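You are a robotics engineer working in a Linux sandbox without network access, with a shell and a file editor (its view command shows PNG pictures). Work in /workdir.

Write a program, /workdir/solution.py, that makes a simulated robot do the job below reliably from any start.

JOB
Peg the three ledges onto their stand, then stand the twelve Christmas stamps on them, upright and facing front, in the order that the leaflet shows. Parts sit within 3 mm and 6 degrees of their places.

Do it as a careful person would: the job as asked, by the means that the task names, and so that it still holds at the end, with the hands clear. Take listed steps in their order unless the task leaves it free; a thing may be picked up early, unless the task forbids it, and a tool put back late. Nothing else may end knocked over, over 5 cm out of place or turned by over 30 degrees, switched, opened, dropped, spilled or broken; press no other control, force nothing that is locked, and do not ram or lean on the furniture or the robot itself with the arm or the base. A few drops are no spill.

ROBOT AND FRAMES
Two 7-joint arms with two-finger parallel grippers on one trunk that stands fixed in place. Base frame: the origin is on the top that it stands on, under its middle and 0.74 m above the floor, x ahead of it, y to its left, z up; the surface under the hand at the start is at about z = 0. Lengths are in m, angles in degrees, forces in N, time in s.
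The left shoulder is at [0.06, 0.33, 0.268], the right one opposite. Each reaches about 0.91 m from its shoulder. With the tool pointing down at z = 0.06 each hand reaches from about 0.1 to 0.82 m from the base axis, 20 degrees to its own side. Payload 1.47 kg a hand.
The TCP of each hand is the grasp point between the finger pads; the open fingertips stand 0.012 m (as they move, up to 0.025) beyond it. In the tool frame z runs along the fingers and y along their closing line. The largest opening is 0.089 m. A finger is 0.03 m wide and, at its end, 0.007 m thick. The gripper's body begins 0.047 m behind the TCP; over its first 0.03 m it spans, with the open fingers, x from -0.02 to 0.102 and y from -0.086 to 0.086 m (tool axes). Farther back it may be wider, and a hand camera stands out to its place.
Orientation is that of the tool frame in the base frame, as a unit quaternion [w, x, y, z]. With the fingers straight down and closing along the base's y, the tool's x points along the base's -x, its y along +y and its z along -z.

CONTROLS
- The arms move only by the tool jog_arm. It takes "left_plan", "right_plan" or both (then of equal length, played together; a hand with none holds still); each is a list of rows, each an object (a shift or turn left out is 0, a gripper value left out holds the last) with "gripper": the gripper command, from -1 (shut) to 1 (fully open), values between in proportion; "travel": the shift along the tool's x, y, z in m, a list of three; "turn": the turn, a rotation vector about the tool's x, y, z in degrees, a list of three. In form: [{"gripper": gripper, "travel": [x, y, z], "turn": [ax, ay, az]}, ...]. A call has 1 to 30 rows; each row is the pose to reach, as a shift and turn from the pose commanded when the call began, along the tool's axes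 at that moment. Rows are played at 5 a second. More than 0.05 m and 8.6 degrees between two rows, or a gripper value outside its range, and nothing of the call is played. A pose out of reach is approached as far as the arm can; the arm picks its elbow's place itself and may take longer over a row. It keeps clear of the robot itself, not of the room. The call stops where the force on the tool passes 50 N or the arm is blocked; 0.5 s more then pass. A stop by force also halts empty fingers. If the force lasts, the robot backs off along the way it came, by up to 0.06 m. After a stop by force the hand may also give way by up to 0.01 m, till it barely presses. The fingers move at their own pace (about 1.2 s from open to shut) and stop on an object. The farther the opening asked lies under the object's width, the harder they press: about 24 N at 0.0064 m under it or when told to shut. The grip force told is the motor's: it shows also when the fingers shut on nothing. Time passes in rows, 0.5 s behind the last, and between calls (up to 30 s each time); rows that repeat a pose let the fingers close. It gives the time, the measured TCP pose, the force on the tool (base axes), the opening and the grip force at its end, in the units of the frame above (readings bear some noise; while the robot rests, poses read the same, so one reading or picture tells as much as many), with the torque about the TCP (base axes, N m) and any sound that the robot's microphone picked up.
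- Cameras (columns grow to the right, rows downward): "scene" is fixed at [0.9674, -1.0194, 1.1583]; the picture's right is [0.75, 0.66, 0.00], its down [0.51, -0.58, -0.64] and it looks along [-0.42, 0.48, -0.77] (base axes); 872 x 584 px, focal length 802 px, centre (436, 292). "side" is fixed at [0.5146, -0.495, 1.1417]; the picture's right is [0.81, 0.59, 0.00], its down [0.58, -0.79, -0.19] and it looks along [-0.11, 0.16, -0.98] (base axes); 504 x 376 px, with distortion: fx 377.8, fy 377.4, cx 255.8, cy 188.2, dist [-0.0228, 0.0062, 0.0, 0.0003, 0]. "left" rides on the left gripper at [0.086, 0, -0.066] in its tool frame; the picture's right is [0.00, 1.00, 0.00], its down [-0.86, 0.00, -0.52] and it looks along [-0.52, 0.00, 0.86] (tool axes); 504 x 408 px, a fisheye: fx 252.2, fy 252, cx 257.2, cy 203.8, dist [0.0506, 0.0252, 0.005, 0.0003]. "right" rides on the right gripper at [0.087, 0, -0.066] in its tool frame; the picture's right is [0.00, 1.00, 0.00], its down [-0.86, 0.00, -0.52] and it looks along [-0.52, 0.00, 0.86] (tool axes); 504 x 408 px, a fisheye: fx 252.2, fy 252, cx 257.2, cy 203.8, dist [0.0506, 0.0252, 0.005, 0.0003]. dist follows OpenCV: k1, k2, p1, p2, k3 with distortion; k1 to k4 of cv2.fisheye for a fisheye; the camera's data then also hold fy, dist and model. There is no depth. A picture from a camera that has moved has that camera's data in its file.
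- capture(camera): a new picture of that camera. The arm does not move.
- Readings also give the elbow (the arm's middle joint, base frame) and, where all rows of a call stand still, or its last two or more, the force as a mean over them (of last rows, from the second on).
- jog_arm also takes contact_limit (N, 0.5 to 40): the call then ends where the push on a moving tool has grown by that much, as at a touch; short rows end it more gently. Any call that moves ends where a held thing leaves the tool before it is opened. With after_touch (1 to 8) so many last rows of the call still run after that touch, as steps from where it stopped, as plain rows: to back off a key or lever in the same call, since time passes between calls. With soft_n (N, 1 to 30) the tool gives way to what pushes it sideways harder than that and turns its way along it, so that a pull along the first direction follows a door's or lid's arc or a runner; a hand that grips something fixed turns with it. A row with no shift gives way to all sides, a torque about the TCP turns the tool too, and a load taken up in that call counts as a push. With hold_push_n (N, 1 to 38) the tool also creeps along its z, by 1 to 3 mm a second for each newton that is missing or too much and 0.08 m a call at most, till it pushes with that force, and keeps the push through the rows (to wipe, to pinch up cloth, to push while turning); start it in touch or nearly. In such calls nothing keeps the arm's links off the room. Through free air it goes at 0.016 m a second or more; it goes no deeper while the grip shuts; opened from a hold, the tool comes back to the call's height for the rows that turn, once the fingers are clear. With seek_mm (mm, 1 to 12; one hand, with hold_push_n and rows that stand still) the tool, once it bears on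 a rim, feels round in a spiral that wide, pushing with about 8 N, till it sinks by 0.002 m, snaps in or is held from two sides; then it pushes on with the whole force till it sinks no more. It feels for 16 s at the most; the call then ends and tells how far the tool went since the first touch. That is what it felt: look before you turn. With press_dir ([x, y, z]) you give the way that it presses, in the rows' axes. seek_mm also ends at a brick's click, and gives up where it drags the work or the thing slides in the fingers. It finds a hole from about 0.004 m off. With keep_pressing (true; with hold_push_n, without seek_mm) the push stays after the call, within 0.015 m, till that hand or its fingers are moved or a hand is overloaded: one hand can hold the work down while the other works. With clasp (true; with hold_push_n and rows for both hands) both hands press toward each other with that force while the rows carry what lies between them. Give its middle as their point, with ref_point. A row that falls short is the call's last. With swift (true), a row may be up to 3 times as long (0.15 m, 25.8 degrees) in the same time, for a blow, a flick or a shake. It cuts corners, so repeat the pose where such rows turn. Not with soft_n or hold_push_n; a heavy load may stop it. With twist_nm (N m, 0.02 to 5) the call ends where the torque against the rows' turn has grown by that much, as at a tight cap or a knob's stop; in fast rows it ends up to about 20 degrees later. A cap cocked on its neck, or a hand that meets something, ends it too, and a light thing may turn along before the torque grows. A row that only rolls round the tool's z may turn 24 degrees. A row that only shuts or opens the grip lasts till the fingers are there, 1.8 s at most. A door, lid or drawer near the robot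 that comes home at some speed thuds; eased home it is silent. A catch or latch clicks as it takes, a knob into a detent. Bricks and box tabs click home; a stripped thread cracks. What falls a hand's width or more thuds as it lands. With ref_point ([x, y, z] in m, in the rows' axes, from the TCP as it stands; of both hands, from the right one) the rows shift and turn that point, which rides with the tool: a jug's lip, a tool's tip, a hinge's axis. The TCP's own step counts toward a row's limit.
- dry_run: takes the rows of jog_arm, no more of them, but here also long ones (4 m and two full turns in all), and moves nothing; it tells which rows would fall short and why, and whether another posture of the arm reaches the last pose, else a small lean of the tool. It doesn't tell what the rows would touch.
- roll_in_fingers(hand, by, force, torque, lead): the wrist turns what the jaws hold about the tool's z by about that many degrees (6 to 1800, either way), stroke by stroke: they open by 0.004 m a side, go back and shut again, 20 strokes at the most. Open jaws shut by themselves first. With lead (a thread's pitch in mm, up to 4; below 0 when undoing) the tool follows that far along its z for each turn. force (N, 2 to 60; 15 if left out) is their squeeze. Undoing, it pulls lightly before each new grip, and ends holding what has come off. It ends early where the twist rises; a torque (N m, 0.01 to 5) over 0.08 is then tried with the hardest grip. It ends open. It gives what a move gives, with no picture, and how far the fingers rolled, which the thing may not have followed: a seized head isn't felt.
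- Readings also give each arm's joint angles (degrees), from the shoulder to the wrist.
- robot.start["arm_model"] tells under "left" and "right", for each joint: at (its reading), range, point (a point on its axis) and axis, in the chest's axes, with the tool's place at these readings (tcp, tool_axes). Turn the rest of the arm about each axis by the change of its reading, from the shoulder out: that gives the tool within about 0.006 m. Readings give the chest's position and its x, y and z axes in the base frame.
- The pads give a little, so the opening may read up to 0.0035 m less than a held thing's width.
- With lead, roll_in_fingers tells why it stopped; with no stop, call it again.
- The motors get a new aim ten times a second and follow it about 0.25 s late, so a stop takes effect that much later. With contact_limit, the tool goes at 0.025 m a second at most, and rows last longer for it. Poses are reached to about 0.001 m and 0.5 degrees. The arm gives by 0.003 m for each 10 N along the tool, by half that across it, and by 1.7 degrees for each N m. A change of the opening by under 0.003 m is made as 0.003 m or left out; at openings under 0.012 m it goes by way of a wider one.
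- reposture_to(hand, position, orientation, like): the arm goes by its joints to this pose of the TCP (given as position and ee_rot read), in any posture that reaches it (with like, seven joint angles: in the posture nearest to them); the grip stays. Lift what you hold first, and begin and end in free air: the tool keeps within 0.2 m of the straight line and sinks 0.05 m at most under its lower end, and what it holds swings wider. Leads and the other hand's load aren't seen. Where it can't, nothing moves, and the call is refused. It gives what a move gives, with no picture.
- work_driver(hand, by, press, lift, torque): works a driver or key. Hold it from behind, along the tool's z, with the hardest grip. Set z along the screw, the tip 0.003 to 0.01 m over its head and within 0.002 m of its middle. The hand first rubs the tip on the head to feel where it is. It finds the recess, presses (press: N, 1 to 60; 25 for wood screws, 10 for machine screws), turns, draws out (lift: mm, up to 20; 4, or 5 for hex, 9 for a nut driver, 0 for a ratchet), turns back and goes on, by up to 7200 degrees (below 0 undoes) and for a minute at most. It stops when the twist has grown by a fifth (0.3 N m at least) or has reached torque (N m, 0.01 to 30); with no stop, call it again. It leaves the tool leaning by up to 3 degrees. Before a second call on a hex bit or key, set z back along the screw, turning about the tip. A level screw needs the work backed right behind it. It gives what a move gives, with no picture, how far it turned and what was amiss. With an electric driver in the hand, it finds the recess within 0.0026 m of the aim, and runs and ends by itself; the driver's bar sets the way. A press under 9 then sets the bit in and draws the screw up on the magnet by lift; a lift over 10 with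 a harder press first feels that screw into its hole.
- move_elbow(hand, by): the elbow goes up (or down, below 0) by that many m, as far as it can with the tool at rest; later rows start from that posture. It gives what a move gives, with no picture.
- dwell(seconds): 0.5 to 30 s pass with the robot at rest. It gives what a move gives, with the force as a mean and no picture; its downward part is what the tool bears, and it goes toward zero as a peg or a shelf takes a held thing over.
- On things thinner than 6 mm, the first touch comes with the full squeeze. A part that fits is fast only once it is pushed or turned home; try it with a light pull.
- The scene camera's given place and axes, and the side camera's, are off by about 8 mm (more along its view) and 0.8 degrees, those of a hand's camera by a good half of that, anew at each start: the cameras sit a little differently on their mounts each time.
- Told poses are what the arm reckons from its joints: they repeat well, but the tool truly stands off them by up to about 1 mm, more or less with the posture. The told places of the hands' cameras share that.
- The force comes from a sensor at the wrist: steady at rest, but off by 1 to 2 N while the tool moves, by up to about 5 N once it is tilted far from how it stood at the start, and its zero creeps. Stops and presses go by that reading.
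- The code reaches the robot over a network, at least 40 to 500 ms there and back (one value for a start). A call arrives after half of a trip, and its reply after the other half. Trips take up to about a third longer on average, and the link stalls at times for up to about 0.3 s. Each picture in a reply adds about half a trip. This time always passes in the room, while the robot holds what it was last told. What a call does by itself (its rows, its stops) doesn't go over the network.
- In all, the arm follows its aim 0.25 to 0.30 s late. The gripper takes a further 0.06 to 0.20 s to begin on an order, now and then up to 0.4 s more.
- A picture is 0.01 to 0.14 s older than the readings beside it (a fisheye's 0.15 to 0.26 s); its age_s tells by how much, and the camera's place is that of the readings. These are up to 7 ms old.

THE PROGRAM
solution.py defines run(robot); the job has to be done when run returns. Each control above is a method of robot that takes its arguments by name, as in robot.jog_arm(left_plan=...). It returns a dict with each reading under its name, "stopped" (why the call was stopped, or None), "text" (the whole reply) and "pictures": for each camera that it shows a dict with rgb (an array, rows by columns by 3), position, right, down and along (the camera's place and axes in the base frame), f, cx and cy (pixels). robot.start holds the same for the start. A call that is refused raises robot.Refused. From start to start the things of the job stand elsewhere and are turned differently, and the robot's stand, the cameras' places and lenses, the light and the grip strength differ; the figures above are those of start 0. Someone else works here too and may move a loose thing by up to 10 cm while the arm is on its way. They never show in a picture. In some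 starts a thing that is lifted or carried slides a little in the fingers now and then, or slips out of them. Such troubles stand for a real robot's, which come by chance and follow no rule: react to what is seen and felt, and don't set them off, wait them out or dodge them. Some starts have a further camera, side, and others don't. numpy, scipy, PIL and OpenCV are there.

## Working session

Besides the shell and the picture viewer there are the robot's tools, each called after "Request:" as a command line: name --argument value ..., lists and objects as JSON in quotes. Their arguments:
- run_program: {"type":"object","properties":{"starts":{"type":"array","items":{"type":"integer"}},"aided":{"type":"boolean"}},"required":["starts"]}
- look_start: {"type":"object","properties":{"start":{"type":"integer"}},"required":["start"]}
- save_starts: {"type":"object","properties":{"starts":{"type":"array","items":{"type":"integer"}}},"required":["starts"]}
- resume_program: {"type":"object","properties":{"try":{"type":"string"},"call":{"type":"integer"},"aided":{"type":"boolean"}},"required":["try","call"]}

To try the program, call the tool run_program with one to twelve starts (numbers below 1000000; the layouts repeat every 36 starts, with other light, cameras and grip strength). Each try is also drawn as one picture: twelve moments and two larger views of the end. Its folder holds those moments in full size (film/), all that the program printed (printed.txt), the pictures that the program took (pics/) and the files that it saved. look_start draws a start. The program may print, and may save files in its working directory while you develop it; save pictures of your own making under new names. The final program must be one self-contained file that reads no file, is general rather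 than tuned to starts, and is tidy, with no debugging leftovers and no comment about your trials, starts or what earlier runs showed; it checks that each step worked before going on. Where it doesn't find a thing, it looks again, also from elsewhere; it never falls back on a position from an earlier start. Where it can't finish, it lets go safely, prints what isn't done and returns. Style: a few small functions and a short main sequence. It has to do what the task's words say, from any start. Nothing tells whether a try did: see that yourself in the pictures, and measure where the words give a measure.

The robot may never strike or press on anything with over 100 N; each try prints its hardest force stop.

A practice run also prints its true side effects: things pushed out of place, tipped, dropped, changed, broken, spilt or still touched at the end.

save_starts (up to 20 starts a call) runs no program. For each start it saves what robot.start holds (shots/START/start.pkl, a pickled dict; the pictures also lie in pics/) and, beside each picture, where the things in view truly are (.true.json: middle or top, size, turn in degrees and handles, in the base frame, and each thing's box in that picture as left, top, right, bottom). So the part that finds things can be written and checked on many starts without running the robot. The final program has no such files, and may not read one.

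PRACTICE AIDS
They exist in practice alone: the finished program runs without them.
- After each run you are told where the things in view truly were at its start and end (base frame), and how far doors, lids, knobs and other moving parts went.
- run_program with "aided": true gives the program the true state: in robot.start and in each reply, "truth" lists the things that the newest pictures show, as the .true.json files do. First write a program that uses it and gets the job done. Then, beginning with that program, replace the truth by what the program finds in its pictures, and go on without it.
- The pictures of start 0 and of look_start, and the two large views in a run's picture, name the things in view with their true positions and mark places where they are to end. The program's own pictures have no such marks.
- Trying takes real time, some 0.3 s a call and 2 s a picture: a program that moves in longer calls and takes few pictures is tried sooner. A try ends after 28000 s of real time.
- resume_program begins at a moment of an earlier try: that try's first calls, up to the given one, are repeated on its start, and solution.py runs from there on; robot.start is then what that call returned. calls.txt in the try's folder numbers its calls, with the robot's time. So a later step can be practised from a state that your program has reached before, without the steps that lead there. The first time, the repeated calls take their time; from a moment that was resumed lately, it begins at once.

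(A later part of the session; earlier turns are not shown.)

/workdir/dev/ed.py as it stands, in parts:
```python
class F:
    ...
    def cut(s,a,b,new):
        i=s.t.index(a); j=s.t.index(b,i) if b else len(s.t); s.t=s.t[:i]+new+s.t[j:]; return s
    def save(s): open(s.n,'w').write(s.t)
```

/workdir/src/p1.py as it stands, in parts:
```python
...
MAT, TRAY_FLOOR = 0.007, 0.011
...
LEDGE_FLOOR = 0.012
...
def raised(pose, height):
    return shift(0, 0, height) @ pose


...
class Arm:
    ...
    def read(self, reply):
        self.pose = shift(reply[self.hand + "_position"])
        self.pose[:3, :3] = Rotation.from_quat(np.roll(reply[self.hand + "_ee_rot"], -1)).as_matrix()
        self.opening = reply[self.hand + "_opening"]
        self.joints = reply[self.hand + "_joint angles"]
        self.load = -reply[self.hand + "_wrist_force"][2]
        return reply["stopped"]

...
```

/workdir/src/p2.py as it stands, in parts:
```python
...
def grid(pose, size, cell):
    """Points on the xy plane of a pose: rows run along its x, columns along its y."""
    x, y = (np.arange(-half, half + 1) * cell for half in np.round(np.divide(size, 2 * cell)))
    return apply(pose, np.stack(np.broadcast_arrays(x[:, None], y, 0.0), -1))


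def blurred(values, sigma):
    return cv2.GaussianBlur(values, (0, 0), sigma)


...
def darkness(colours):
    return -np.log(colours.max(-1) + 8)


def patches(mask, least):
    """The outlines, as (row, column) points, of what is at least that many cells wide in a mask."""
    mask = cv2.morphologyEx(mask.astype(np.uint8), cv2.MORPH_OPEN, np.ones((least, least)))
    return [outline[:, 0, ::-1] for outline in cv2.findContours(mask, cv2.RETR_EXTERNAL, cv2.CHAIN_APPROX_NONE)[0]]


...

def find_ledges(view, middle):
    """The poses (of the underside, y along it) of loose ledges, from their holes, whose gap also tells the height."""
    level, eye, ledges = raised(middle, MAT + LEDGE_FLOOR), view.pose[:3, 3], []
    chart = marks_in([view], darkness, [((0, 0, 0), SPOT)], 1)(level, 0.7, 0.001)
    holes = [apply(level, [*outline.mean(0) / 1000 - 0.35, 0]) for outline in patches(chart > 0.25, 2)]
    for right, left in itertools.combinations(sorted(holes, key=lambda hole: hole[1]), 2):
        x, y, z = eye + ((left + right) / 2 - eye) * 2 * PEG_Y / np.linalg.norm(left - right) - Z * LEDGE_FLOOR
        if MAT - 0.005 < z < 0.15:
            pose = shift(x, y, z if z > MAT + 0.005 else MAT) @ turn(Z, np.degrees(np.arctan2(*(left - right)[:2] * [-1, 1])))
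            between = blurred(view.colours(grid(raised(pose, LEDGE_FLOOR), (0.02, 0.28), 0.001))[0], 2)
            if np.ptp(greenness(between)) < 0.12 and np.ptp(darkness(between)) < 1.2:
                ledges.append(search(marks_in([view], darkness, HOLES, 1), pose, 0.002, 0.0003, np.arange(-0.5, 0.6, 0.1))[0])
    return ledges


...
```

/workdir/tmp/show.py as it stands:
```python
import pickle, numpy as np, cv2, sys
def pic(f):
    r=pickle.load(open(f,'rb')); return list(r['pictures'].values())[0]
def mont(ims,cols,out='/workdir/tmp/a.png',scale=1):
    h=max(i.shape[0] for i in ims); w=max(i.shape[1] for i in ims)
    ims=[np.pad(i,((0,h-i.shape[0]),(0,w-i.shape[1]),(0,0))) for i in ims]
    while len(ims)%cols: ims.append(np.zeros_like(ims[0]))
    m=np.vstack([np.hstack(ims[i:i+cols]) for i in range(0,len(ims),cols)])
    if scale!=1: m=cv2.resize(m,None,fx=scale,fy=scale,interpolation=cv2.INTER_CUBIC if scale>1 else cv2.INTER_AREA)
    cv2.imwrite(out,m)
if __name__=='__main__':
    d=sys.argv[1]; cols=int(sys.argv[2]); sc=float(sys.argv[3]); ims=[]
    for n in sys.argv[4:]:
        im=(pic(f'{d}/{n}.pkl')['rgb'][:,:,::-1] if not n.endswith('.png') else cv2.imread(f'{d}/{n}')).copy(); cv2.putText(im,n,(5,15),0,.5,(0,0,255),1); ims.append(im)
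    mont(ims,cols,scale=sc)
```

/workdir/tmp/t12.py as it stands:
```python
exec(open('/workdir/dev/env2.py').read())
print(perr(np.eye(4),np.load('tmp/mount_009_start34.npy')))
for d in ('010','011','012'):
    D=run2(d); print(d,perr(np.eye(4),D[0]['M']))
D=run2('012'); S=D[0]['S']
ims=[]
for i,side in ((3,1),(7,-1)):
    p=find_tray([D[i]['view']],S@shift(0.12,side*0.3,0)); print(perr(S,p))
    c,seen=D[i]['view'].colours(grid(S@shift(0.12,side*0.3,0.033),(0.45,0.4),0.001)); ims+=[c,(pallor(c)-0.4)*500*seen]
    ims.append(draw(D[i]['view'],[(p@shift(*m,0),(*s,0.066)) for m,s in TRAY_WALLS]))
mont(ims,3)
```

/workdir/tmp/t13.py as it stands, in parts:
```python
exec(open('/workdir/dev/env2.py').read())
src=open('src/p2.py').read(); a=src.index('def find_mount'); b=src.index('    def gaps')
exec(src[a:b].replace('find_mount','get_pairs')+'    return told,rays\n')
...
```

```bash
cd /workdir && ls dev runs | head -120 && cat dev/debug.py dev/t12.py dev/t13.py dev/env2.py dev/x_drop2.py dev/x_drop.py dev/x_drop3.py dev/ed.py dev/show.py
```

```text
dev:
cam0.py
core.py
data.py
debug.py
e1.py
e2.py
e3.py
e4.py
e5.py
ed.py
env.py
env2.py
fin.py
leaf.py
lib0.py
marks.py
show.py
sim0.py
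stat.py
t1.py
t10.py
t11.py
t12.py
t13.py
t2.py
t3.py
t4.py
t5.py
t6.py
t7.py
t8.py
t9.py
view.py
x_drop.py
x_drop1.py
x_drop2.py
x_drop3.py

runs:
003_start27
004_start0
005_start2
006_start2
007_start2
008_start2
009_start15
009_start21
009_start34
010_start34
011_start34
012_start34
013_start34
014_start34
015_start34
016_start1
016_start10
016_start11
016_start12
016_start13
016_start3
016_start4
016_start5
016_start6
016_start7
016_start8
016_start9
017_start14
017_start16
017_start17
017_start18
017_start19
017_start23
018_start18
018_start20
018_start22
018_start24
018_start25
018_start26
019_start0
019_start28
019_start29
019_start30
019_start31
019_start32
019_start33
019_start35
020_start11
020_start14
020_start17
020_start2
020_start5
020_start8
021_start36
021_start37
021_start38
021_start39
021_start40
021_start41
021_start42
021_start43
021_start44
021_start45
021_start46
021_start47


# ================================================================ development log
import json as _json, sys as _sys, time as _time
np.set_printoptions(precision=2, suppress=True, linewidth=220)
_LOG, _T = [], {}
_print0, _F = print, open('dbg.txt', 'w')
def print(*a):
    _print0(*a, file=_F, flush=True)
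    if not str(a[0]).startswith('  '): _print0('[pic %d]' % len(_LOG), *a)
_NAMES = [n + ' stamp' for n in ['snowman', 'candy cane', 'cottage', 'lantern', 'cocoa', 'wool hat', 'pudding', 'skate', 'sled', 'robin', 'drum', 'bow']]
def _chain(n=2):
    f, out = _sys._getframe(n), []
    while f and f.f_code.co_name not in ('run', '_run0'):
        if not f.f_code.co_name.startswith(('_', '<')) and f.f_code.co_name not in ('first', 'persist'): out.append(f.f_code.co_name)
        f = f.f_back
    return '/'.join(out[::-1])
def _pe(a, b): w = inv(a) @ b; return np.r_[w[:3, 3] * 1000, turn_of(w)]
class _Proxy:
    def __init__(s, robot): s._r = robot; s.start = robot.start; s.Refused = robot.Refused; s.n = 0; s.last = robot.start; s.bench = None
    def __getattr__(s, name):
        def call(**k):
            s.n += 1
            r = getattr(s._r, name)(**k)
            if name == 'capture':
                b = s.bench
                _LOG.append(dict(tag='%03d' % len(_LOG), who=_chain(), call=s.n, truth=r.get('truth'), pose=b.arm.pose.tolist(), aim=b.arm.aim.tolist(), opening=b.arm.opening, cam=k['camera'], mount=b.mount.tolist(), stand=b.stand.tolist()))
                _json.dump(_LOG, open('log.json', 'w'))
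                print('  [pic %03d call %d] %s' % (len(_LOG) - 1, s.n, _LOG[-1]['who']))
                new = {}
                for t in r.get('truth') or []: new.setdefault(t['name'], []).append(t)
                for nme, ts in new.items():
                    if len(ts) == 1 and nme != 'stamp ledge' and nme in _T and (np.linalg.norm(np.subtract(ts[0]['centre'], _T[nme][0]['centre'])) > 0.0015 or abs(ts[0]['tilt'] - _T[nme][0]['tilt']) > 2) and np.linalg.norm(np.subtract(ts[0]['centre'], b.arm.pose[:3, 3])) > 0.035:
                        print('    TRUTH', nme, _T[nme][0]['centre'], '->', ts[0]['centre'], ts[0]['yaw'], ts[0]['tilt'])
                _T.update(new)
            elif 'right_position' in r:
                s.last = r
                extra = [l[:150] for l in r['text'].split('\n') if not l.startswith(('left', 'right', 'chest', 't:')) and 'as much as was asked' not in l]
                print('  (%d t=%.0f %s %s) %s F%s o=%.4f q%s %s %s' % (s.n, r['t'], name[:4], _chain(), np.array(r['right_position']) * 1000, r['right_wrist_force'], r['right_opening'], np.round(r['right_joint angles']).astype(int), 'TOUCH' if r['stopped'] and "row's line" in r['stopped'] else '', extra or ''))
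            return r
        return call
_init0 = Bench.__init__
def _init(self, robot): _init0(self, robot); robot.bench = self; _T['bench'] = self
Bench.__init__ = _init
_seek0 = Stamp.seek
def _seek(self, view, guess, reach, turns, free):
    p = _seek0(self, view, guess, reach, turns, free); t = _T.get(_NAMES[self.row * 4 + self.column]); e = ''
    if p is not None and t:
        t = t[0]; e = _pe(shift(t['centre']) @ turn(Z, t['yaw'] - 90) @ turn(Y, 90 - t['tilt']) @ shift(0, 0, 0.012), p)
    if _sys._getframe(1).f_code.co_name == 'stamp_is_on' and p is not None and _T['like'] > 0.85: return p
    if reach < 0.05 or p is not None: print('    seek', self, 'like %.2f' % _T.get('like', 0), None if p is None else _pe(guess, p), 'err', e)
    return p
Stamp.seek = _seek
_align0 = Stamp.align
def _align(self, *a): r = _align0(self, *a); _T['like'] = r[1]; return r
Stamp.align = _align
_search0 = search
def search(c, pose, reach, cell, turns):
    r = _search0(c, pose, reach, cell, turns); w = _sys._getframe(1).f_code.co_name
    if w not in ('scan',): print('    search', w, _pe(pose, r[0])[[0, 1, 5]], 'score %.2f' % r[1])
    return r
_fs0 = find_stand
def find_stand(*a):
    p = _fs0(*a); t = _T.get('ledge stand')
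    if p is not None and t: print('    STAND err', _pe(shift(*t[0]['centre'][:2], 0) @ turn(Z, t[0]['yaw'] - 90), p)[[0, 1, 5]])
    return p
_st0 = shows_tip
def shows_tip(view, peg):
    red = view.colours(grid(peg, (0.024, 0.024), 0.001))[0][..., 0]; off = np.hypot(*np.mgrid[-12:13, -12:13])
    print('    tip', np.percentile(red[(off > 9) & (off < 12)], 90), np.median(red[off < 3])); return _st0(view, peg)
_si0 = Bench.set_in
def _set_in(self, pose, *a):
    _si0(self, pose, *a); print('    SETIN', (self.arm.pose[:3, 3] - pose[:3, 3]) * 1000)
Bench.set_in = _set_in
_spot0 = Stamp.spot
def _spot(self, views, point):
    p, l = _spot0(self, views, point); t = _T.get(_NAMES[self.row * 4 + self.column])
    print('    SPOT', self, len(views), 'like %.2f' % l, 'tilt %.0f' % np.degrees(np.arccos(p[2, 2])), 'err', t and (apply(p, [0, 0, -0.012]) - t[0]['centre']) * 1000, 'point err', t and (point - t[0]['centre']) * 1000); return p, l
Stamp.spot = _spot
_fsp0 = free_spot
def free_spot(bench, stamp, grasp, lean):
    r = _fsp0(bench, stamp, grasp, lean); print('    MOVE', stamp, 'tilt %.0f lean %d' % (np.degrees(np.arccos(-grasp[2, 2])), lean), r is not None); return r
_run0 = run
def run(robot):
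    t0 = _time.process_time(); _run0(_Proxy(robot)); print('END cpu', _time.process_time() - t0)
import sys; A=sys.argv[1:]
exec(open('/workdir/dev/env2.py').read())
cv2.setNumThreads(1)
for d in sorted(sum((glob.glob('/workdir/runs/%s*'%a) for a in A),[])):
    D=list(load_run(d).values()); M=np.array(D[-1]['mount']); out=[]
    for k,e in enumerate(D):
        if not('choose_ledge' in e['who'] or ('019' in d and e['who']=='look')) or not e['truth']: continue
        S=np.array(e['stand']); v=View(e['pic'],M); F=find_ledges(v,S@shift(0.1,0,0))
        T=[t for t in e['truth'] if t['name']=='stamp ledge']; used=set(); s=''
        for f in F:
            c=apply(f,[0,0,.0075]); j=int(np.argmin([np.linalg.norm(c-t['centre']) for t in T])); err=(c-T[j]['centre'])*1000; rel=(apply(inv(S),c)*1000).round().astype(int).tolist()
            if np.linalg.norm(err)>12: s+=' FALSE%s'%rel
            else:
                used.add(j)
                if T[j]['centre'][2]>0.016 or np.linalg.norm(err)>2: s+=' ok%s%s'%(rel,err.round().astype(int).tolist())
        for j,t in enumerate(T):
            rel=apply(inv(S),t['centre'])*1000
            if j not in used and not any(abs(rel[0]-x*1000)<3 and abs(rel[2]-z*1000-7.5)<2 for x,z in STEPS) and (t['centre'][2]>0.016 or v.pose[2,2]<-0.7): s+=' MISS%s t%d'%(rel.round().astype(int).tolist(),t['tilt'])
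        if s: print(d[14:],k,'FRONT' if v.pose[2,2]>-0.7 else '',s[:230])
import sys; A=sys.argv[1:]
exec(open('/workdir/dev/env2.py').read())
cv2.setNumThreads(1)
off=np.hypot(*np.mgrid[-9:10,-9:10]); ring=((off>7.5)&(off<8.7)).astype(np.uint8)
true=[];false=[]; ims=[]
for d in sorted(sum((glob.glob('/workdir/runs/%s*'%a) for a in A),[])):
    D=list(load_run(d).values()); M=np.array(D[-1]['mount'])
    for k,e in enumerate(D):
        if not('choose_ledge' in e['who'] or ('019' in d and e['who']=='look')) or not e['truth']: continue
        S=np.array(e['stand']); v=View(e['pic'],M); level=S@shift(0.1,0,MAT+LEDGE_FLOOR); pts=grid(level,(0.6,0.6),0.001)
        col,seen=v.colours(pts); dark=blurred(darkness(col),1.5); depth=(dark-cv2.dilate(dark,ring))*seen
        T=[t for t in e['truth'] if t['name']=='stamp ledge']; rest=depth.copy(); fr='F' if v.pose[2,2]>-0.7 else 'M'
        for t in T:
            rel=apply(inv(S),t['centre'])*1000
            if any(abs(rel[0]-x*1000)<3 and abs(rel[2]-z*1000-7.5)<2 for x,z in STEPS): continue
            for y in (-.15,.15):
                h=apply(shift(t['centre'])@turn(Z,t['yaw']-90),[0,y,.0045]); q=apply(inv(level),v.on_level(v.pixels(h),level[2,3]))[:2]*1000+300; r,c=q.round().astype(int)
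                if min(r,c)<8 or max(r,c)>590 or not seen[r,c]: continue
                true.append((round(float(depth[r-7:r+8,c-7:c+8].max()),2),fr,d[14:],k,int(rel[0]),int(rel[2]),t['tilt'])); rest[r-9:r+10,c-9:c+10]=0
        rest[:,:100]=0; rest[:,-100:]=0
        false.append((len(patches(rest>0.1,2)),len(patches(rest>0.2,2)),fr))
        if fr=='F' and len(ims)<8 or d.endswith('start43') and k in (16,35): ims+= [col[100:480,60:540]*2,np.clip(depth*500,0,255)[100:480,60:540]]
for fr in 'MF':
    t=sorted(x for x in true if x[1]==fr); print(fr,len(t),[x[0] for x in t[::len(t)//10]]); print(t[:14]); print('false',np.mean([f[:2] for f in false if f[2]==fr],0))
mont(ims[:12],4,scale=.8)
import sys,time,pickle,os,json,glob
sys.path[:0]=['/workdir/dev']
for _f in ('p1','p2','p3'):
    if os.path.exists(f'/workdir/src/{_f}.py'): exec(compile(open(f'/workdir/src/{_f}.py').read(),_f,'exec'))
from data import load_run,mont
np.set_printoptions(precision=2,suppress=True,linewidth=200)
def getrun(d):
    D=load_run('/workdir/runs/'+d); M=np.load(f'/workdir/tmp/mount_{d}.npy')
    for e in D.values():
        if e['cam']=='right': e['view']=View(e['pic'],M)
    st=[t for t in D['over']['truth'] if t['name']=='ledge stand'][0]
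    return D,shift(*st['centre'][:2],0)@turn(Z,st['yaw']-90)
NAMES=[n+' stamp' for n in ['snowman','candy cane','cottage','lantern','cocoa','wool hat','pudding','skate','sled','robin','drum','bow']]
SZ=np.array([(54,44),(52,40),(50,47),(53,42),(45,43),(46,41),(44,46),(47,45),(38,47),(42,44),(40,42),(41,46)])
def trueface(e,i):
    t=[t for t in e['truth'] if t['name']==NAMES[i]]
    if not t: return None
    t=t[0]; return shift(t['centre'])@turn(Z,t['yaw']-90)@turn(Y,90-t['tilt'])@shift(0,0,0.012)
def perr(a,b): w=inv(a)@b; return np.r_[w[:3,3]*1000,turn_of(w)]
def draw(view,boxes,top=True):
    im=view.rgb.astype(np.uint8).copy()
    for P,s in boxes:
        c=np.array([(-1,-1,1),(-1,1,1),(1,1,1),(1,-1,1),(-1,-1,1)])*np.divide(s,2)
        pts=np.vstack([np.linspace(a,b,12) for a,b in zip(c,c[1:])])
        for u in view.pixels(apply(P,pts)): cv2.circle(im,(int(round(u[0])),int(round(u[1]))),1,(255,0,0),-1)
    return im
def run2(d):
    d=sorted(glob.glob('/workdir/runs/'+d+'*'))[0]; D=load_run(d); M=np.array(list(D.values())[-1]['mount'])
    for e in D.values():
        e['view']=View(e['pic'],M); e['stand']=np.array(e['stand']); e['M']=M
        st=[t for t in e['truth'] or [] if t['name']=='ledge stand']
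        if st: e['S']=shift(*st[0]['centre'][:2],0)@turn(Z,st[0]['yaw']-90)
    return list(D.values())
def _run0(robot):
    bench, left = Bench(robot), Arm(robot, "left")
    left.go(shift(0.36, 0.5, 0.34) @ turn(Z, 45) @ shift(-left.aim[:3, 3]) @ left.aim, step=0.04)
    survey(bench)
    rnd = _random.Random(int(robot.start['right_position'][0] * 1e6) + int(robot.start['pictures']['right']['rgb'].sum()))
    first_row = rnd.choice((2, 1, 1, 0, 0))
    for row in (2, 1, 0):
        if row <= first_row:
            _DROP['left'] = rnd.randint(2, (11, 19, 26)[2 - row])
            try: peg_ledge(bench, row); why = 'no drop'
            except Trouble as t: why = str(t); bench.back_off()
            _DROP['left'] = None
            on = ledge_is_on(bench, row); bench.look(bench.table @ FRONT); v = bench.look(bench.table @ MIDDLE)
            found = find_ledges(v, bench.table @ shift(0.2, 0, 0))
            print(row, why[9:60], 'on' if on else '', len(found), [(*(apply(inv(bench.stand), t['centre']) * 1000).round().astype(int).tolist(), t['yaw'], t['tilt']) for t in _T['stamp ledge']])
            if on: continue
            if len(found) < row + 1: return
        persist(bench, peg_ledge, ledge_is_on, row, 3)

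# ---- experiment: drop every stamp somewhere on its way, and take pictures of it
import random as _random
_DROP = dict(left=None)
_ga0 = _Proxy.__getattr__
def _ga(s, name):
    f = _ga0(s, name)
    if name != 'jog_arm': return f
    def call(**k):
        rows = k.get('right_plan')
        if rows and _DROP['left'] is not None and s.bench.trail and _DROP.get('from', 'carry') in _chain():
            if _DROP['left'] < len(rows):
                n = _DROP['left']; _DROP['left'] = None
                g = 2 * (s.bench.arm.opening + 0.005) / FULL_OPENING - 1
                rows = [dict(r) for r in rows[:n + 3]]
                for r in rows[n:]: r['gripper'] = g
                r = f(right_plan=rows); p = apply(inv(s.bench.stand), r['right_position']) * 1000
                r = dict(f(right_plan=[{'gripper': g}, {'gripper': -1}, {'gripper': -1}])); r['stopped'] = 'INJ z%.0f' % p[2]
                return r
            _DROP['left'] -= len(rows)
        return f(**k)
    return call
_Proxy.__getattr__ = _ga
def _run0(robot):
    bench, left = Bench(robot), Arm(robot, "left")
    left.go(shift(0.36, 0.5, 0.34) @ turn(Z, 45) @ shift(-left.aim[:3, 3]) @ left.aim, step=0.04)
    survey(bench)
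    for row in (2, 1, 0): persist(bench, peg_ledge, ledge_is_on, row, 5)
    bench.ledges = []
    rnd = _random.Random(int(robot.start['right_position'][0] * 1e6) + int(robot.start['pictures']['right']['rgb'].sum()))
    for i, stamp in enumerate(bench.stamps):
        _DROP['left'] = rnd.randint(3, 30) if i % 3 == 0 else rnd.randint(12, 40) if i % 3 == 1 else None
        if not persist(bench, stand_stamp, stamp_is_on, stamp, 3):
            t = _T[_NAMES[i]][0]; print('FAILED', i, (apply(inv(bench.stand), t['centre']) * 1000).round(), t['yaw'], t['tilt']); return
_hunt0 = hunt
def hunt(bench, stamp):
    try: _hunt0(bench, stamp)
    finally:
        t = _T[_NAMES[stamp.row * 4 + stamp.column]][0]; print('at', (apply(inv(bench.stand), t['centre']) * 1000).round(), t['tilt'], 'est', None if stamp.pose is None else '%.0f' % np.degrees(np.arccos(stamp.pose[2, 2])))
class F:
    def __init__(s,n): s.n='/workdir/'+n; s.t=open(s.n).read()
    def rep(s,a,b,cnt=1):
        assert s.t.count(a)==cnt,(a,s.t.count(a)); s.t=s.t.replace(a,b); return s
    def cut(s,a,b,new):
        i=s.t.index(a); j=s.t.index(b,i) if b else len(s.t); s.t=s.t[:i]+new+s.t[j:]; return s
    def save(s): open(s.n,'w').write(s.t)
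import sys; A=sys.argv[1:]
exec(open('/workdir/dev/env2.py').read())
ims=[];names=[]
for a in A[2:]:
    d,ks=a.split(':')
    D=list(load_run('/workdir/runs/'+d).values())
    for k in ks.split(','):
        ims.append(D[int(k)]['pic']['rgb']); names.append('%s.%s %s'%(d[9:],k,D[int(k)]['who'].split('/')[-2:][0]))
mont(ims,int(A[0]),scale=float(A[1]),names=names)
```

```bash
cd /workdir && python - <<'E'
exec(open('/workdir/dev/ed.py').read())
F('src/p2.py').cut('def find_ledges(', '    for right, left in itertools.combinations(sorted(holes', '''def find_holes(view, level):
    """The points of a level at which a view is darker than all round them."""
    points, ring = grid(level, (0.7, 0.7), 0.001), abs(np.hypot(*np.mgrid[-9:10, -9:10]) - 8.1) < 0.6
    colours, seen = view.colours(points)
    dark = blurred(darkness(colours), 1.5)
    deep = seen & (dark > cv2.dilate(dark, ring.astype(np.uint8)) + 0.5)
    return [points[tuple(outline.T)].mean(0) for outline in patches(deep, 2)]


def find_ledges(view, middle):
    """The poses (of the underside, y along it) of loose ledges, from their holes, whose gap also tells the height."""
    holes, eye, ledges = find_holes(view, raised(middle, MAT + LEDGE_FLOOR)), view.pose[:3, 3], []
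''').save()
E
time python dev/t12.py 019 021 020
```

```text
019_start0 29 FRONT  ok[118, 4, 14][-2, 1, -1]
019_start31 16 FRONT  ok[128, 3, 14][-1, -2, -1]
019_start31 42 FRONT  ok[136, 2, 14][-2, -2, -1]
019_start31 43   ok[136, 2, 14][-2, -2, -1]
019_start31 44   ok[136, 2, 14][-2, -2, -1]
019_start31 48   ok[136, 2, 14][-2, -2, -1]
020_start2 23   MISS[128, 5, 15] t0
020_start2 24   FALSE[128, 4, 14] MISS[141, 5, 15] t0
021_start40 11   ok[260, -4, 14][-2, 1, -1] ok[129, 5, 14][-1, 2, -1]
021_start40 16   ok[259, -4, 14][-2, 1, -1] ok[128, 4, 14][-2, 1, -1]
021_start40 22   ok[260, -4, 14][-2, 1, -1] ok[128, 4, 14][-1, 1, -1]
021_start40 28   ok[259, -5, 14][-2, 2, -1] ok[128, 3, 14][-2, 1, -1]
021_start43 16   ok[127, 0, 29][1, 1, 1] MISS[129, 4, 15] t0
021_start43 20   ok[128, -1, 28][0, 1, 0] MISS[131, 3, 15] t0
021_start43 24   ok[128, 0, 28][0, 1, 0] MISS[130, 4, 15] t0
021_start43 30   ok[128, 0, 29][0, 1, 1] MISS[130, 4, 15] t0
021_start43 31   ok[128, 0, 28][0, 1, 0] MISS[130, 4, 15] t0
021_start43 32   ok[128, 0, 28][0, 2, 0] MISS[130, 4, 15] t0
021_start43 35   ok[118, 0, 29][1, 1, 0] MISS[131, 4, 15] t0
021_start43 36   ok[118, 0, 29][1, 2, 0] MISS[131, 4, 15] t0
021_start43 37   MISS[215, 0, 27] t9
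021_start43 40   MISS[227, 12, 25] t9
021_start43 44   MISS[238, 32, 20] t6
021_start43 48   MISS[239, 31, 20] t6
real	0m34.821s
user	0m33.850s
sys	0m0.915s
```

```bash
cd /workdir && python dev/show.py 3 1 020_start2:23,24 021_start43:16,37,44,48
```

```text
(no output)
```

View /workdir/tmp/a.png

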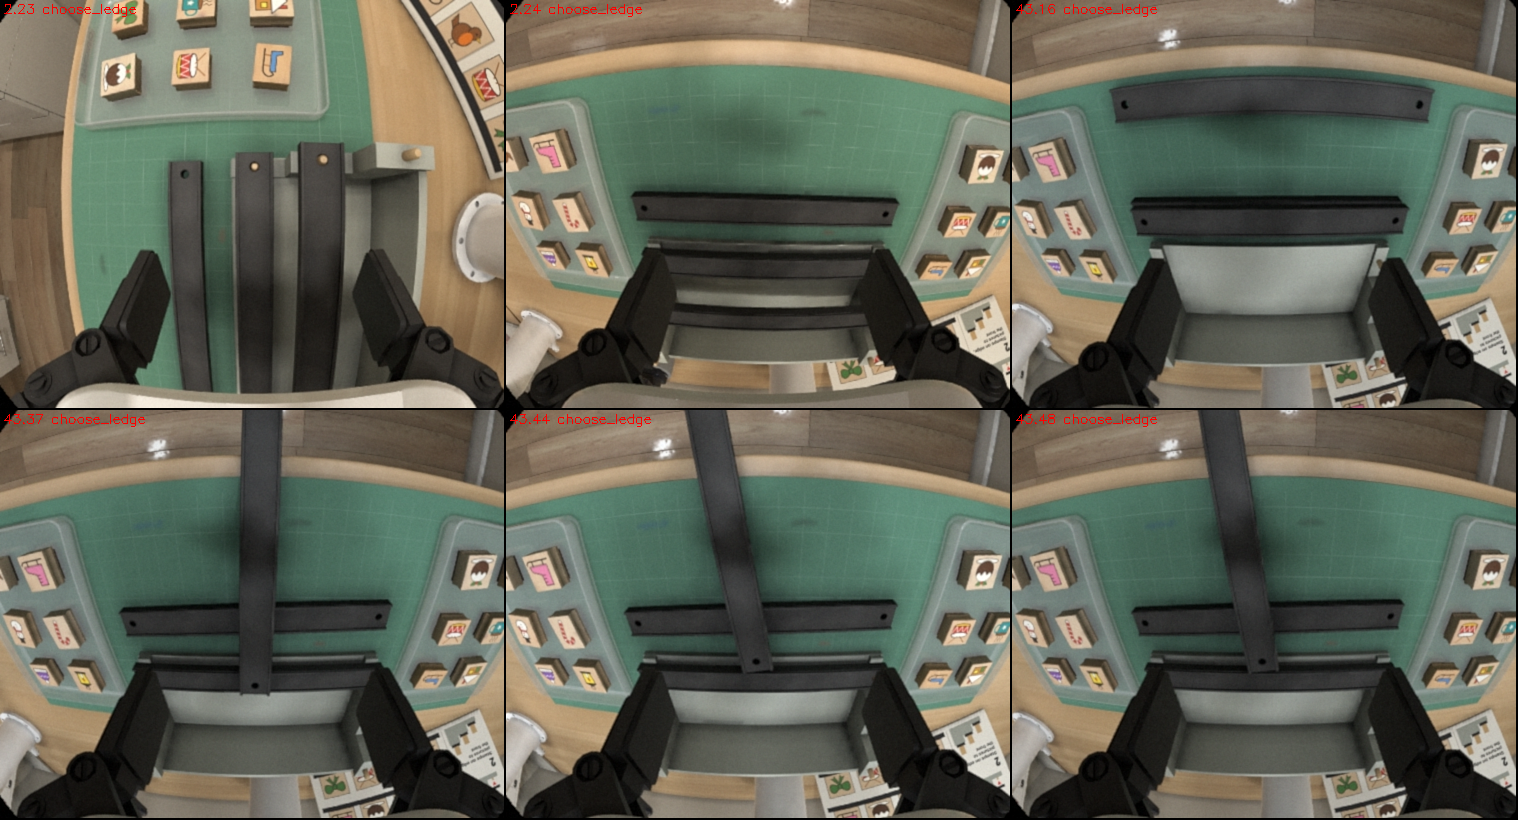

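```bash
cd /workdir && for d in runs/019_*; do echo $d; grep -v '^ ' $d/printed.txt | cut -c1-260; done; for d in runs/01[678]_* runs/02*; do grep -H "peg_ledge" $d/printed.txt | cut -c1-200; done
```

```text
runs/019_start0
[pic 31] 0 drop at [-53.   5. 169.] tilt 0  1 [(0, 0, 80, 90.0, 0), (54, -1, 35, 90.0, 0), (120, 3, 15, 94.0, 180)]
[pic 34] peg_ledge 0: the fingers have no room at any ledge
[pic 39] peg_ledge 0: the fingers have no room at any ledge
[pic 44] peg_ledge 0: the fingers have no room at any ledge
[pic 46] END cpu 40.078323342
runs/019_start28
[pic 27] 1 n row 2 (right hand): the held thing left the tool;  2 [(238, -24, 15, 90.0, 0), (55, -1, 35, 90.0, 0), (106, -16, 15, 90.0, 0)]
[pic 40] 0 n row 6 (right hand): the force on the tool passed   1 [(0, 0, 80, 90.0, 0), (54, -1, 35, 90.0, 0), (134, -15, 15, 90.0, 0)]
[pic 46] END cpu 42.374001000999996
runs/019_start29
[pic 15] peg_ledge 2: it does not go down into its place
[pic 37] 0  on 0 [(0, 0, 80, 90.0, 0), (55, 0, 35, 90.0, 0), (-54, 0, 125, 90.0, 0)]
[pic 37] END cpu 37.347174876
runs/019_start30
[pic 30] 0 drop at [130.  10. 177.] tilt 0  1 [(1, -1, 80, 90.0, 0), (55, -1, 35, 90.0, 0), (126, 4, 15, 90.0, 0)]
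[pic 37] END cpu 37.648430282
runs/019_start31
[pic 18] 2 drop at [195.   4.  87.] tilt -0  3 [(261, -3, 15, 90.0, 0), (194, 2, 15, 90.0, 0), (129, 5, 15, 90.0, 0)]
[pic 31] 1 drop at [260.   2. 131.] tilt -0  2 [(259, -6, 15, 90.0, 0), (55, 0, 35, 90.0, 0), (129, 4, 15, 90.0, 0)]
[pic 44] 0 drop at [-17.   5. 176.] tilt -0  1 [(1, 1, 80, 90.0, 0), (56, 0, 35, 90.0, 0), (138, 4, 15, 92.0, 180)]
[pic 46] peg_ledge 0: the ledge has moved
[pic 54] END cpu 40.362321079
runs/019_start32
[pic 30] 0 n row 5 (right hand): the held thing left the tool;  1 [(1, 0, 80, 90.0, 0), (55, 0, 35, 90.0, 0), (127, 4, 15, 90.0, 0)]
[pic 37] END cpu 37.659005668000006
runs/019_start33
Traceback (most recent call last):
<run_path>.Trouble: the stand's pegs were not found
runs/019_start35
[pic 31] 0 drop at [-53.   6. 169.] tilt 0 on 0 [(1, 0, 80, 90.0, 0), (55, 0, 35, 90.0, 0), (-54, 0, 125, 90.0, 0)]
[pic 31] END cpu 36.540680307
runs/017_start14/printed.txt:[pic 14] peg_ledge 2: the fingers have no room at any ledge
runs/017_start14/printed.txt:[pic 19] peg_ledge 2: the fingers have no room at any ledge
runs/017_start14/printed.txt:[pic 24] peg_ledge 2: the fingers have no room at any ledge
runs/017_start14/printed.txt:[pic 29] peg_ledge 2: the fingers have no room at any ledge
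runs/017_start14/printed.txt:[pic 34] peg_ledge 2: the fingers have no room at any ledge
runs/017_start14/printed.txt:[pic 39] peg_ledge 1: the fingers have no room at any ledge
runs/017_start14/printed.txt:[pic 44] peg_ledge 1: the fingers have no room at any ledge
runs/017_start14/printed.txt:[pic 49] peg_ledge 1: the fingers have no room at any ledge
runs/017_start14/printed.txt:[pic 54] peg_ledge 1: the fingers have no room at any ledge
runs/017_start14/printed.txt:[pic 59] peg_ledge 1: the fingers have no room at any ledge
runs/017_start14/printed.txt:[pic 64] peg_ledge 0: the fingers have no room at any ledge
runs/017_start14/printed.txt:[pic 69] peg_ledge 0: the fingers have no room at any ledge
runs/017_start14/printed.txt:[pic 74] peg_ledge 0: the fingers have no room at any ledge
runs/017_start14/printed.txt:[pic 79] peg_ledge 0: the fingers have no room at any ledge
runs/017_start14/printed.txt:[pic 84] peg_ledge 0: the fingers have no room at any ledge
runs/017_start16/printed.txt:[pic 14] peg_ledge 2: the fingers have no room at any ledge
runs/017_start16/printed.txt:[pic 19] peg_ledge 2: the fingers have no room at any ledge
runs/017_start16/printed.txt:[pic 24] peg_ledge 2: the fingers have no room at any ledge
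runs/017_start16/printed.txt:[pic 29] peg_ledge 2: the fingers have no room at any ledge
runs/017_start16/printed.txt:[pic 34] peg_ledge 2: the fingers have no room at any ledge
runs/017_start16/printed.txt:[pic 39] peg_ledge 1: the fingers have no room at any ledge
runs/017_start16/printed.txt:[pic 44] peg_ledge 1: the fingers have no room at any ledge
runs/017_start16/printed.txt:[pic 49] peg_ledge 1: the fingers have no room at any ledge
runs/017_start16/printed.txt:[pic 54] peg_ledge 1: the fingers have no room at any ledge
runs/017_start16/printed.txt:[pic 59] peg_ledge 1: the fingers have no room at any ledge
runs/017_start16/printed.txt:[pic 64] peg_ledge 0: the fingers have no room at any ledge
runs/017_start16/printed.txt:[pic 69] peg_ledge 0: the fingers have no room at any ledge
runs/017_start16/printed.txt:[pic 74] peg_ledge 0: the fingers have no room at any ledge
runs/017_start16/printed.txt:[pic 79] peg_ledge 0: the fingers have no room at any ledge
runs/017_start16/printed.txt:[pic 84] peg_ledge 0: the fingers have no room at any ledge
runs/017_start17/printed.txt:[pic 14] peg_ledge 2: the fingers have no room at any ledge
runs/017_start17/printed.txt:[pic 19] peg_ledge 2: the fingers have no room at any ledge
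runs/017_start17/printed.txt:[pic 24] peg_ledge 2: the fingers have no room at any ledge
runs/017_start17/printed.txt:[pic 29] peg_ledge 2: the fingers have no room at any ledge
runs/017_start17/printed.txt:[pic 34] peg_ledge 2: the fingers have no room at any ledge
runs/017_start17/printed.txt:[pic 39] peg_ledge 1: the fingers have no room at any ledge
runs/017_start17/printed.txt:[pic 44] peg_ledge 1: the fingers have no room at any ledge
runs/017_start17/printed.txt:[pic 49] peg_ledge 1: the fingers have no room at any ledge
runs/017_start17/printed.txt:[pic 54] peg_ledge 1: the fingers have no room at any ledge
runs/017_start17/printed.txt:[pic 59] peg_ledge 1: the fingers have no room at any ledge
runs/017_start17/printed.txt:[pic 64] peg_ledge 0: the fingers have no room at any ledge
runs/017_start17/printed.txt:[pic 69] peg_ledge 0: the fingers have no room at any ledge
runs/017_start17/printed.txt:[pic 74] peg_ledge 0: the fingers have no room at any ledge
runs/017_start17/printed.txt:[pic 79] peg_ledge 0: the fingers have no room at any ledge
runs/017_start17/printed.txt:[pic 84] peg_ledge 0: the fingers have no room at any ledge
runs/017_start19/printed.txt:[pic 14] peg_ledge 2: the fingers have no room at any ledge
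runs/017_start19/printed.txt:[pic 19] peg_ledge 2: the fingers have no room at any ledge
runs/017_start19/printed.txt:[pic 24] peg_ledge 2: the fingers have no room at any ledge
runs/017_start19/printed.txt:[pic 29] peg_ledge 2: the fingers have no room at any ledge
runs/017_start19/printed.txt:[pic 34] peg_ledge 2: the fingers have no room at any ledge
runs/017_start19/printed.txt:[pic 39] peg_ledge 1: the fingers have no room at any ledge
runs/017_start19/printed.txt:[pic 44] peg_ledge 1: the fingers have no room at any ledge
runs/017_start19/printed.txt:[pic 49] peg_ledge 1: the fingers have no room at any ledge
runs/017_start19/printed.txt:[pic 54] peg_ledge 1: the fingers have no room at any ledge
runs/017_start19/printed.txt:[pic 59] peg_ledge 1: the fingers have no room at any ledge
runs/017_start19/printed.txt:[pic 64] peg_ledge 0: the fingers have no room at any ledge
runs/017_start19/printed.txt:[pic 69] peg_ledge 0: the fingers have no room at any ledge
runs/017_start19/printed.txt:[pic 74] peg_ledge 0: the fingers have no room at any ledge
runs/017_start19/printed.txt:[pic 79] peg_ledge 0: the fingers have no room at any ledge
runs/017_start19/printed.txt:[pic 84] peg_ledge 0: the fingers have no room at any ledge
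runs/017_start23/printed.txt:[pic 17] peg_ledge 2: the fingers have no room at any ledge
runs/017_start23/printed.txt:[pic 22] peg_ledge 2: the fingers have no room at any ledge
runs/017_start23/printed.txt:[pic 27] peg_ledge 2: the fingers have no room at any ledge
runs/017_start23/printed.txt:[pic 32] peg_ledge 2: the fingers have no room at any ledge
runs/017_start23/printed.txt:[pic 37] peg_ledge 2: the fingers have no room at any ledge
runs/017_start23/printed.txt:[pic 42] peg_ledge 1: the fingers have no room at any ledge
runs/017_start23/printed.txt:[pic 47] peg_ledge 1: the fingers have no room at any ledge
runs/017_start23/printed.txt:[pic 52] peg_ledge 1: the fingers have no room at any ledge
runs/017_start23/printed.txt:[pic 57] peg_ledge 1: the fingers have no room at any ledge
runs/017_start23/printed.txt:[pic 62] peg_ledge 1: the fingers have no room at any ledge
runs/017_start23/printed.txt:[pic 67] peg_ledge 0: the fingers have no room at any ledge
runs/017_start23/printed.txt:[pic 72] peg_ledge 0: the fingers have no room at any ledge
runs/017_start23/printed.txt:[pic 77] peg_ledge 0: the fingers have no room at any ledge
runs/017_start23/printed.txt:[pic 82] peg_ledge 0: the fingers have no room at any ledge
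runs/017_start23/printed.txt:[pic 87] peg_ledge 0: the fingers have no room at any ledge
runs/018_start18/printed.txt:[pic 20] peg_ledge 1: stopped in row 4 (right hand): the held thing left the tool; the commanded pose is now the measured one
runs/021_start36/printed.txt:[pic 13] peg_ledge 2: the ledge has moved
runs/021_start36/printed.txt:[pic 24] peg_ledge 1: the fingers have no room at any ledge
runs/021_start36/printed.txt:[pic 29] peg_ledge 1: the fingers have no room at any ledge
runs/021_start36/printed.txt:[pic 34] peg_ledge 1: the fingers have no room at any ledge
runs/021_start36/printed.txt:[pic 39] peg_ledge 1: the fingers have no room at any ledge
runs/021_start36/printed.txt:[pic 44] peg_ledge 1: the fingers have no room at any ledge
runs/021_start40/printed.txt:[pic 14] peg_ledge 2: stopped in row 1 (right hand): the held thing left the tool; the commanded pose is now the measured one
runs/021_start40/printed.txt:[pic 26] peg_ledge 1: it does not go down into its place
runs/021_start41/printed.txt:[pic 14] peg_ledge 2: the ledge has moved
runs/021_start43/printed.txt:[pic 14] peg_ledge 2: stopped in row 6 (right hand): the held thing left the tool; the commanded pose is now the measured one
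runs/021_start43/printed.txt:[pic 18] peg_ledge 2: the ledge has moved
runs/021_start43/printed.txt:[pic 22] peg_ledge 2: the ledge has moved
runs/021_start43/printed.txt:[pic 33] peg_ledge 1: stopped in row 6 (right hand): the force on the tool passed its limit at 62 N (the readings are from after the stop); the commanded pose is now the m
runs/021_start43/printed.txt:[pic 38] peg_ledge 1: stopped in row 7 (right hand): the held thing left the tool; the commanded pose is now the measured one
runs/021_start43/printed.txt:[pic 42] peg_ledge 1: the fingers met something on their way down
runs/021_start43/printed.txt:[pic 46] peg_ledge 1: the fingers met something on their way down
runs/021_start43/printed.txt:[pic 50] peg_ledge 1: the fingers met something on their way down
```

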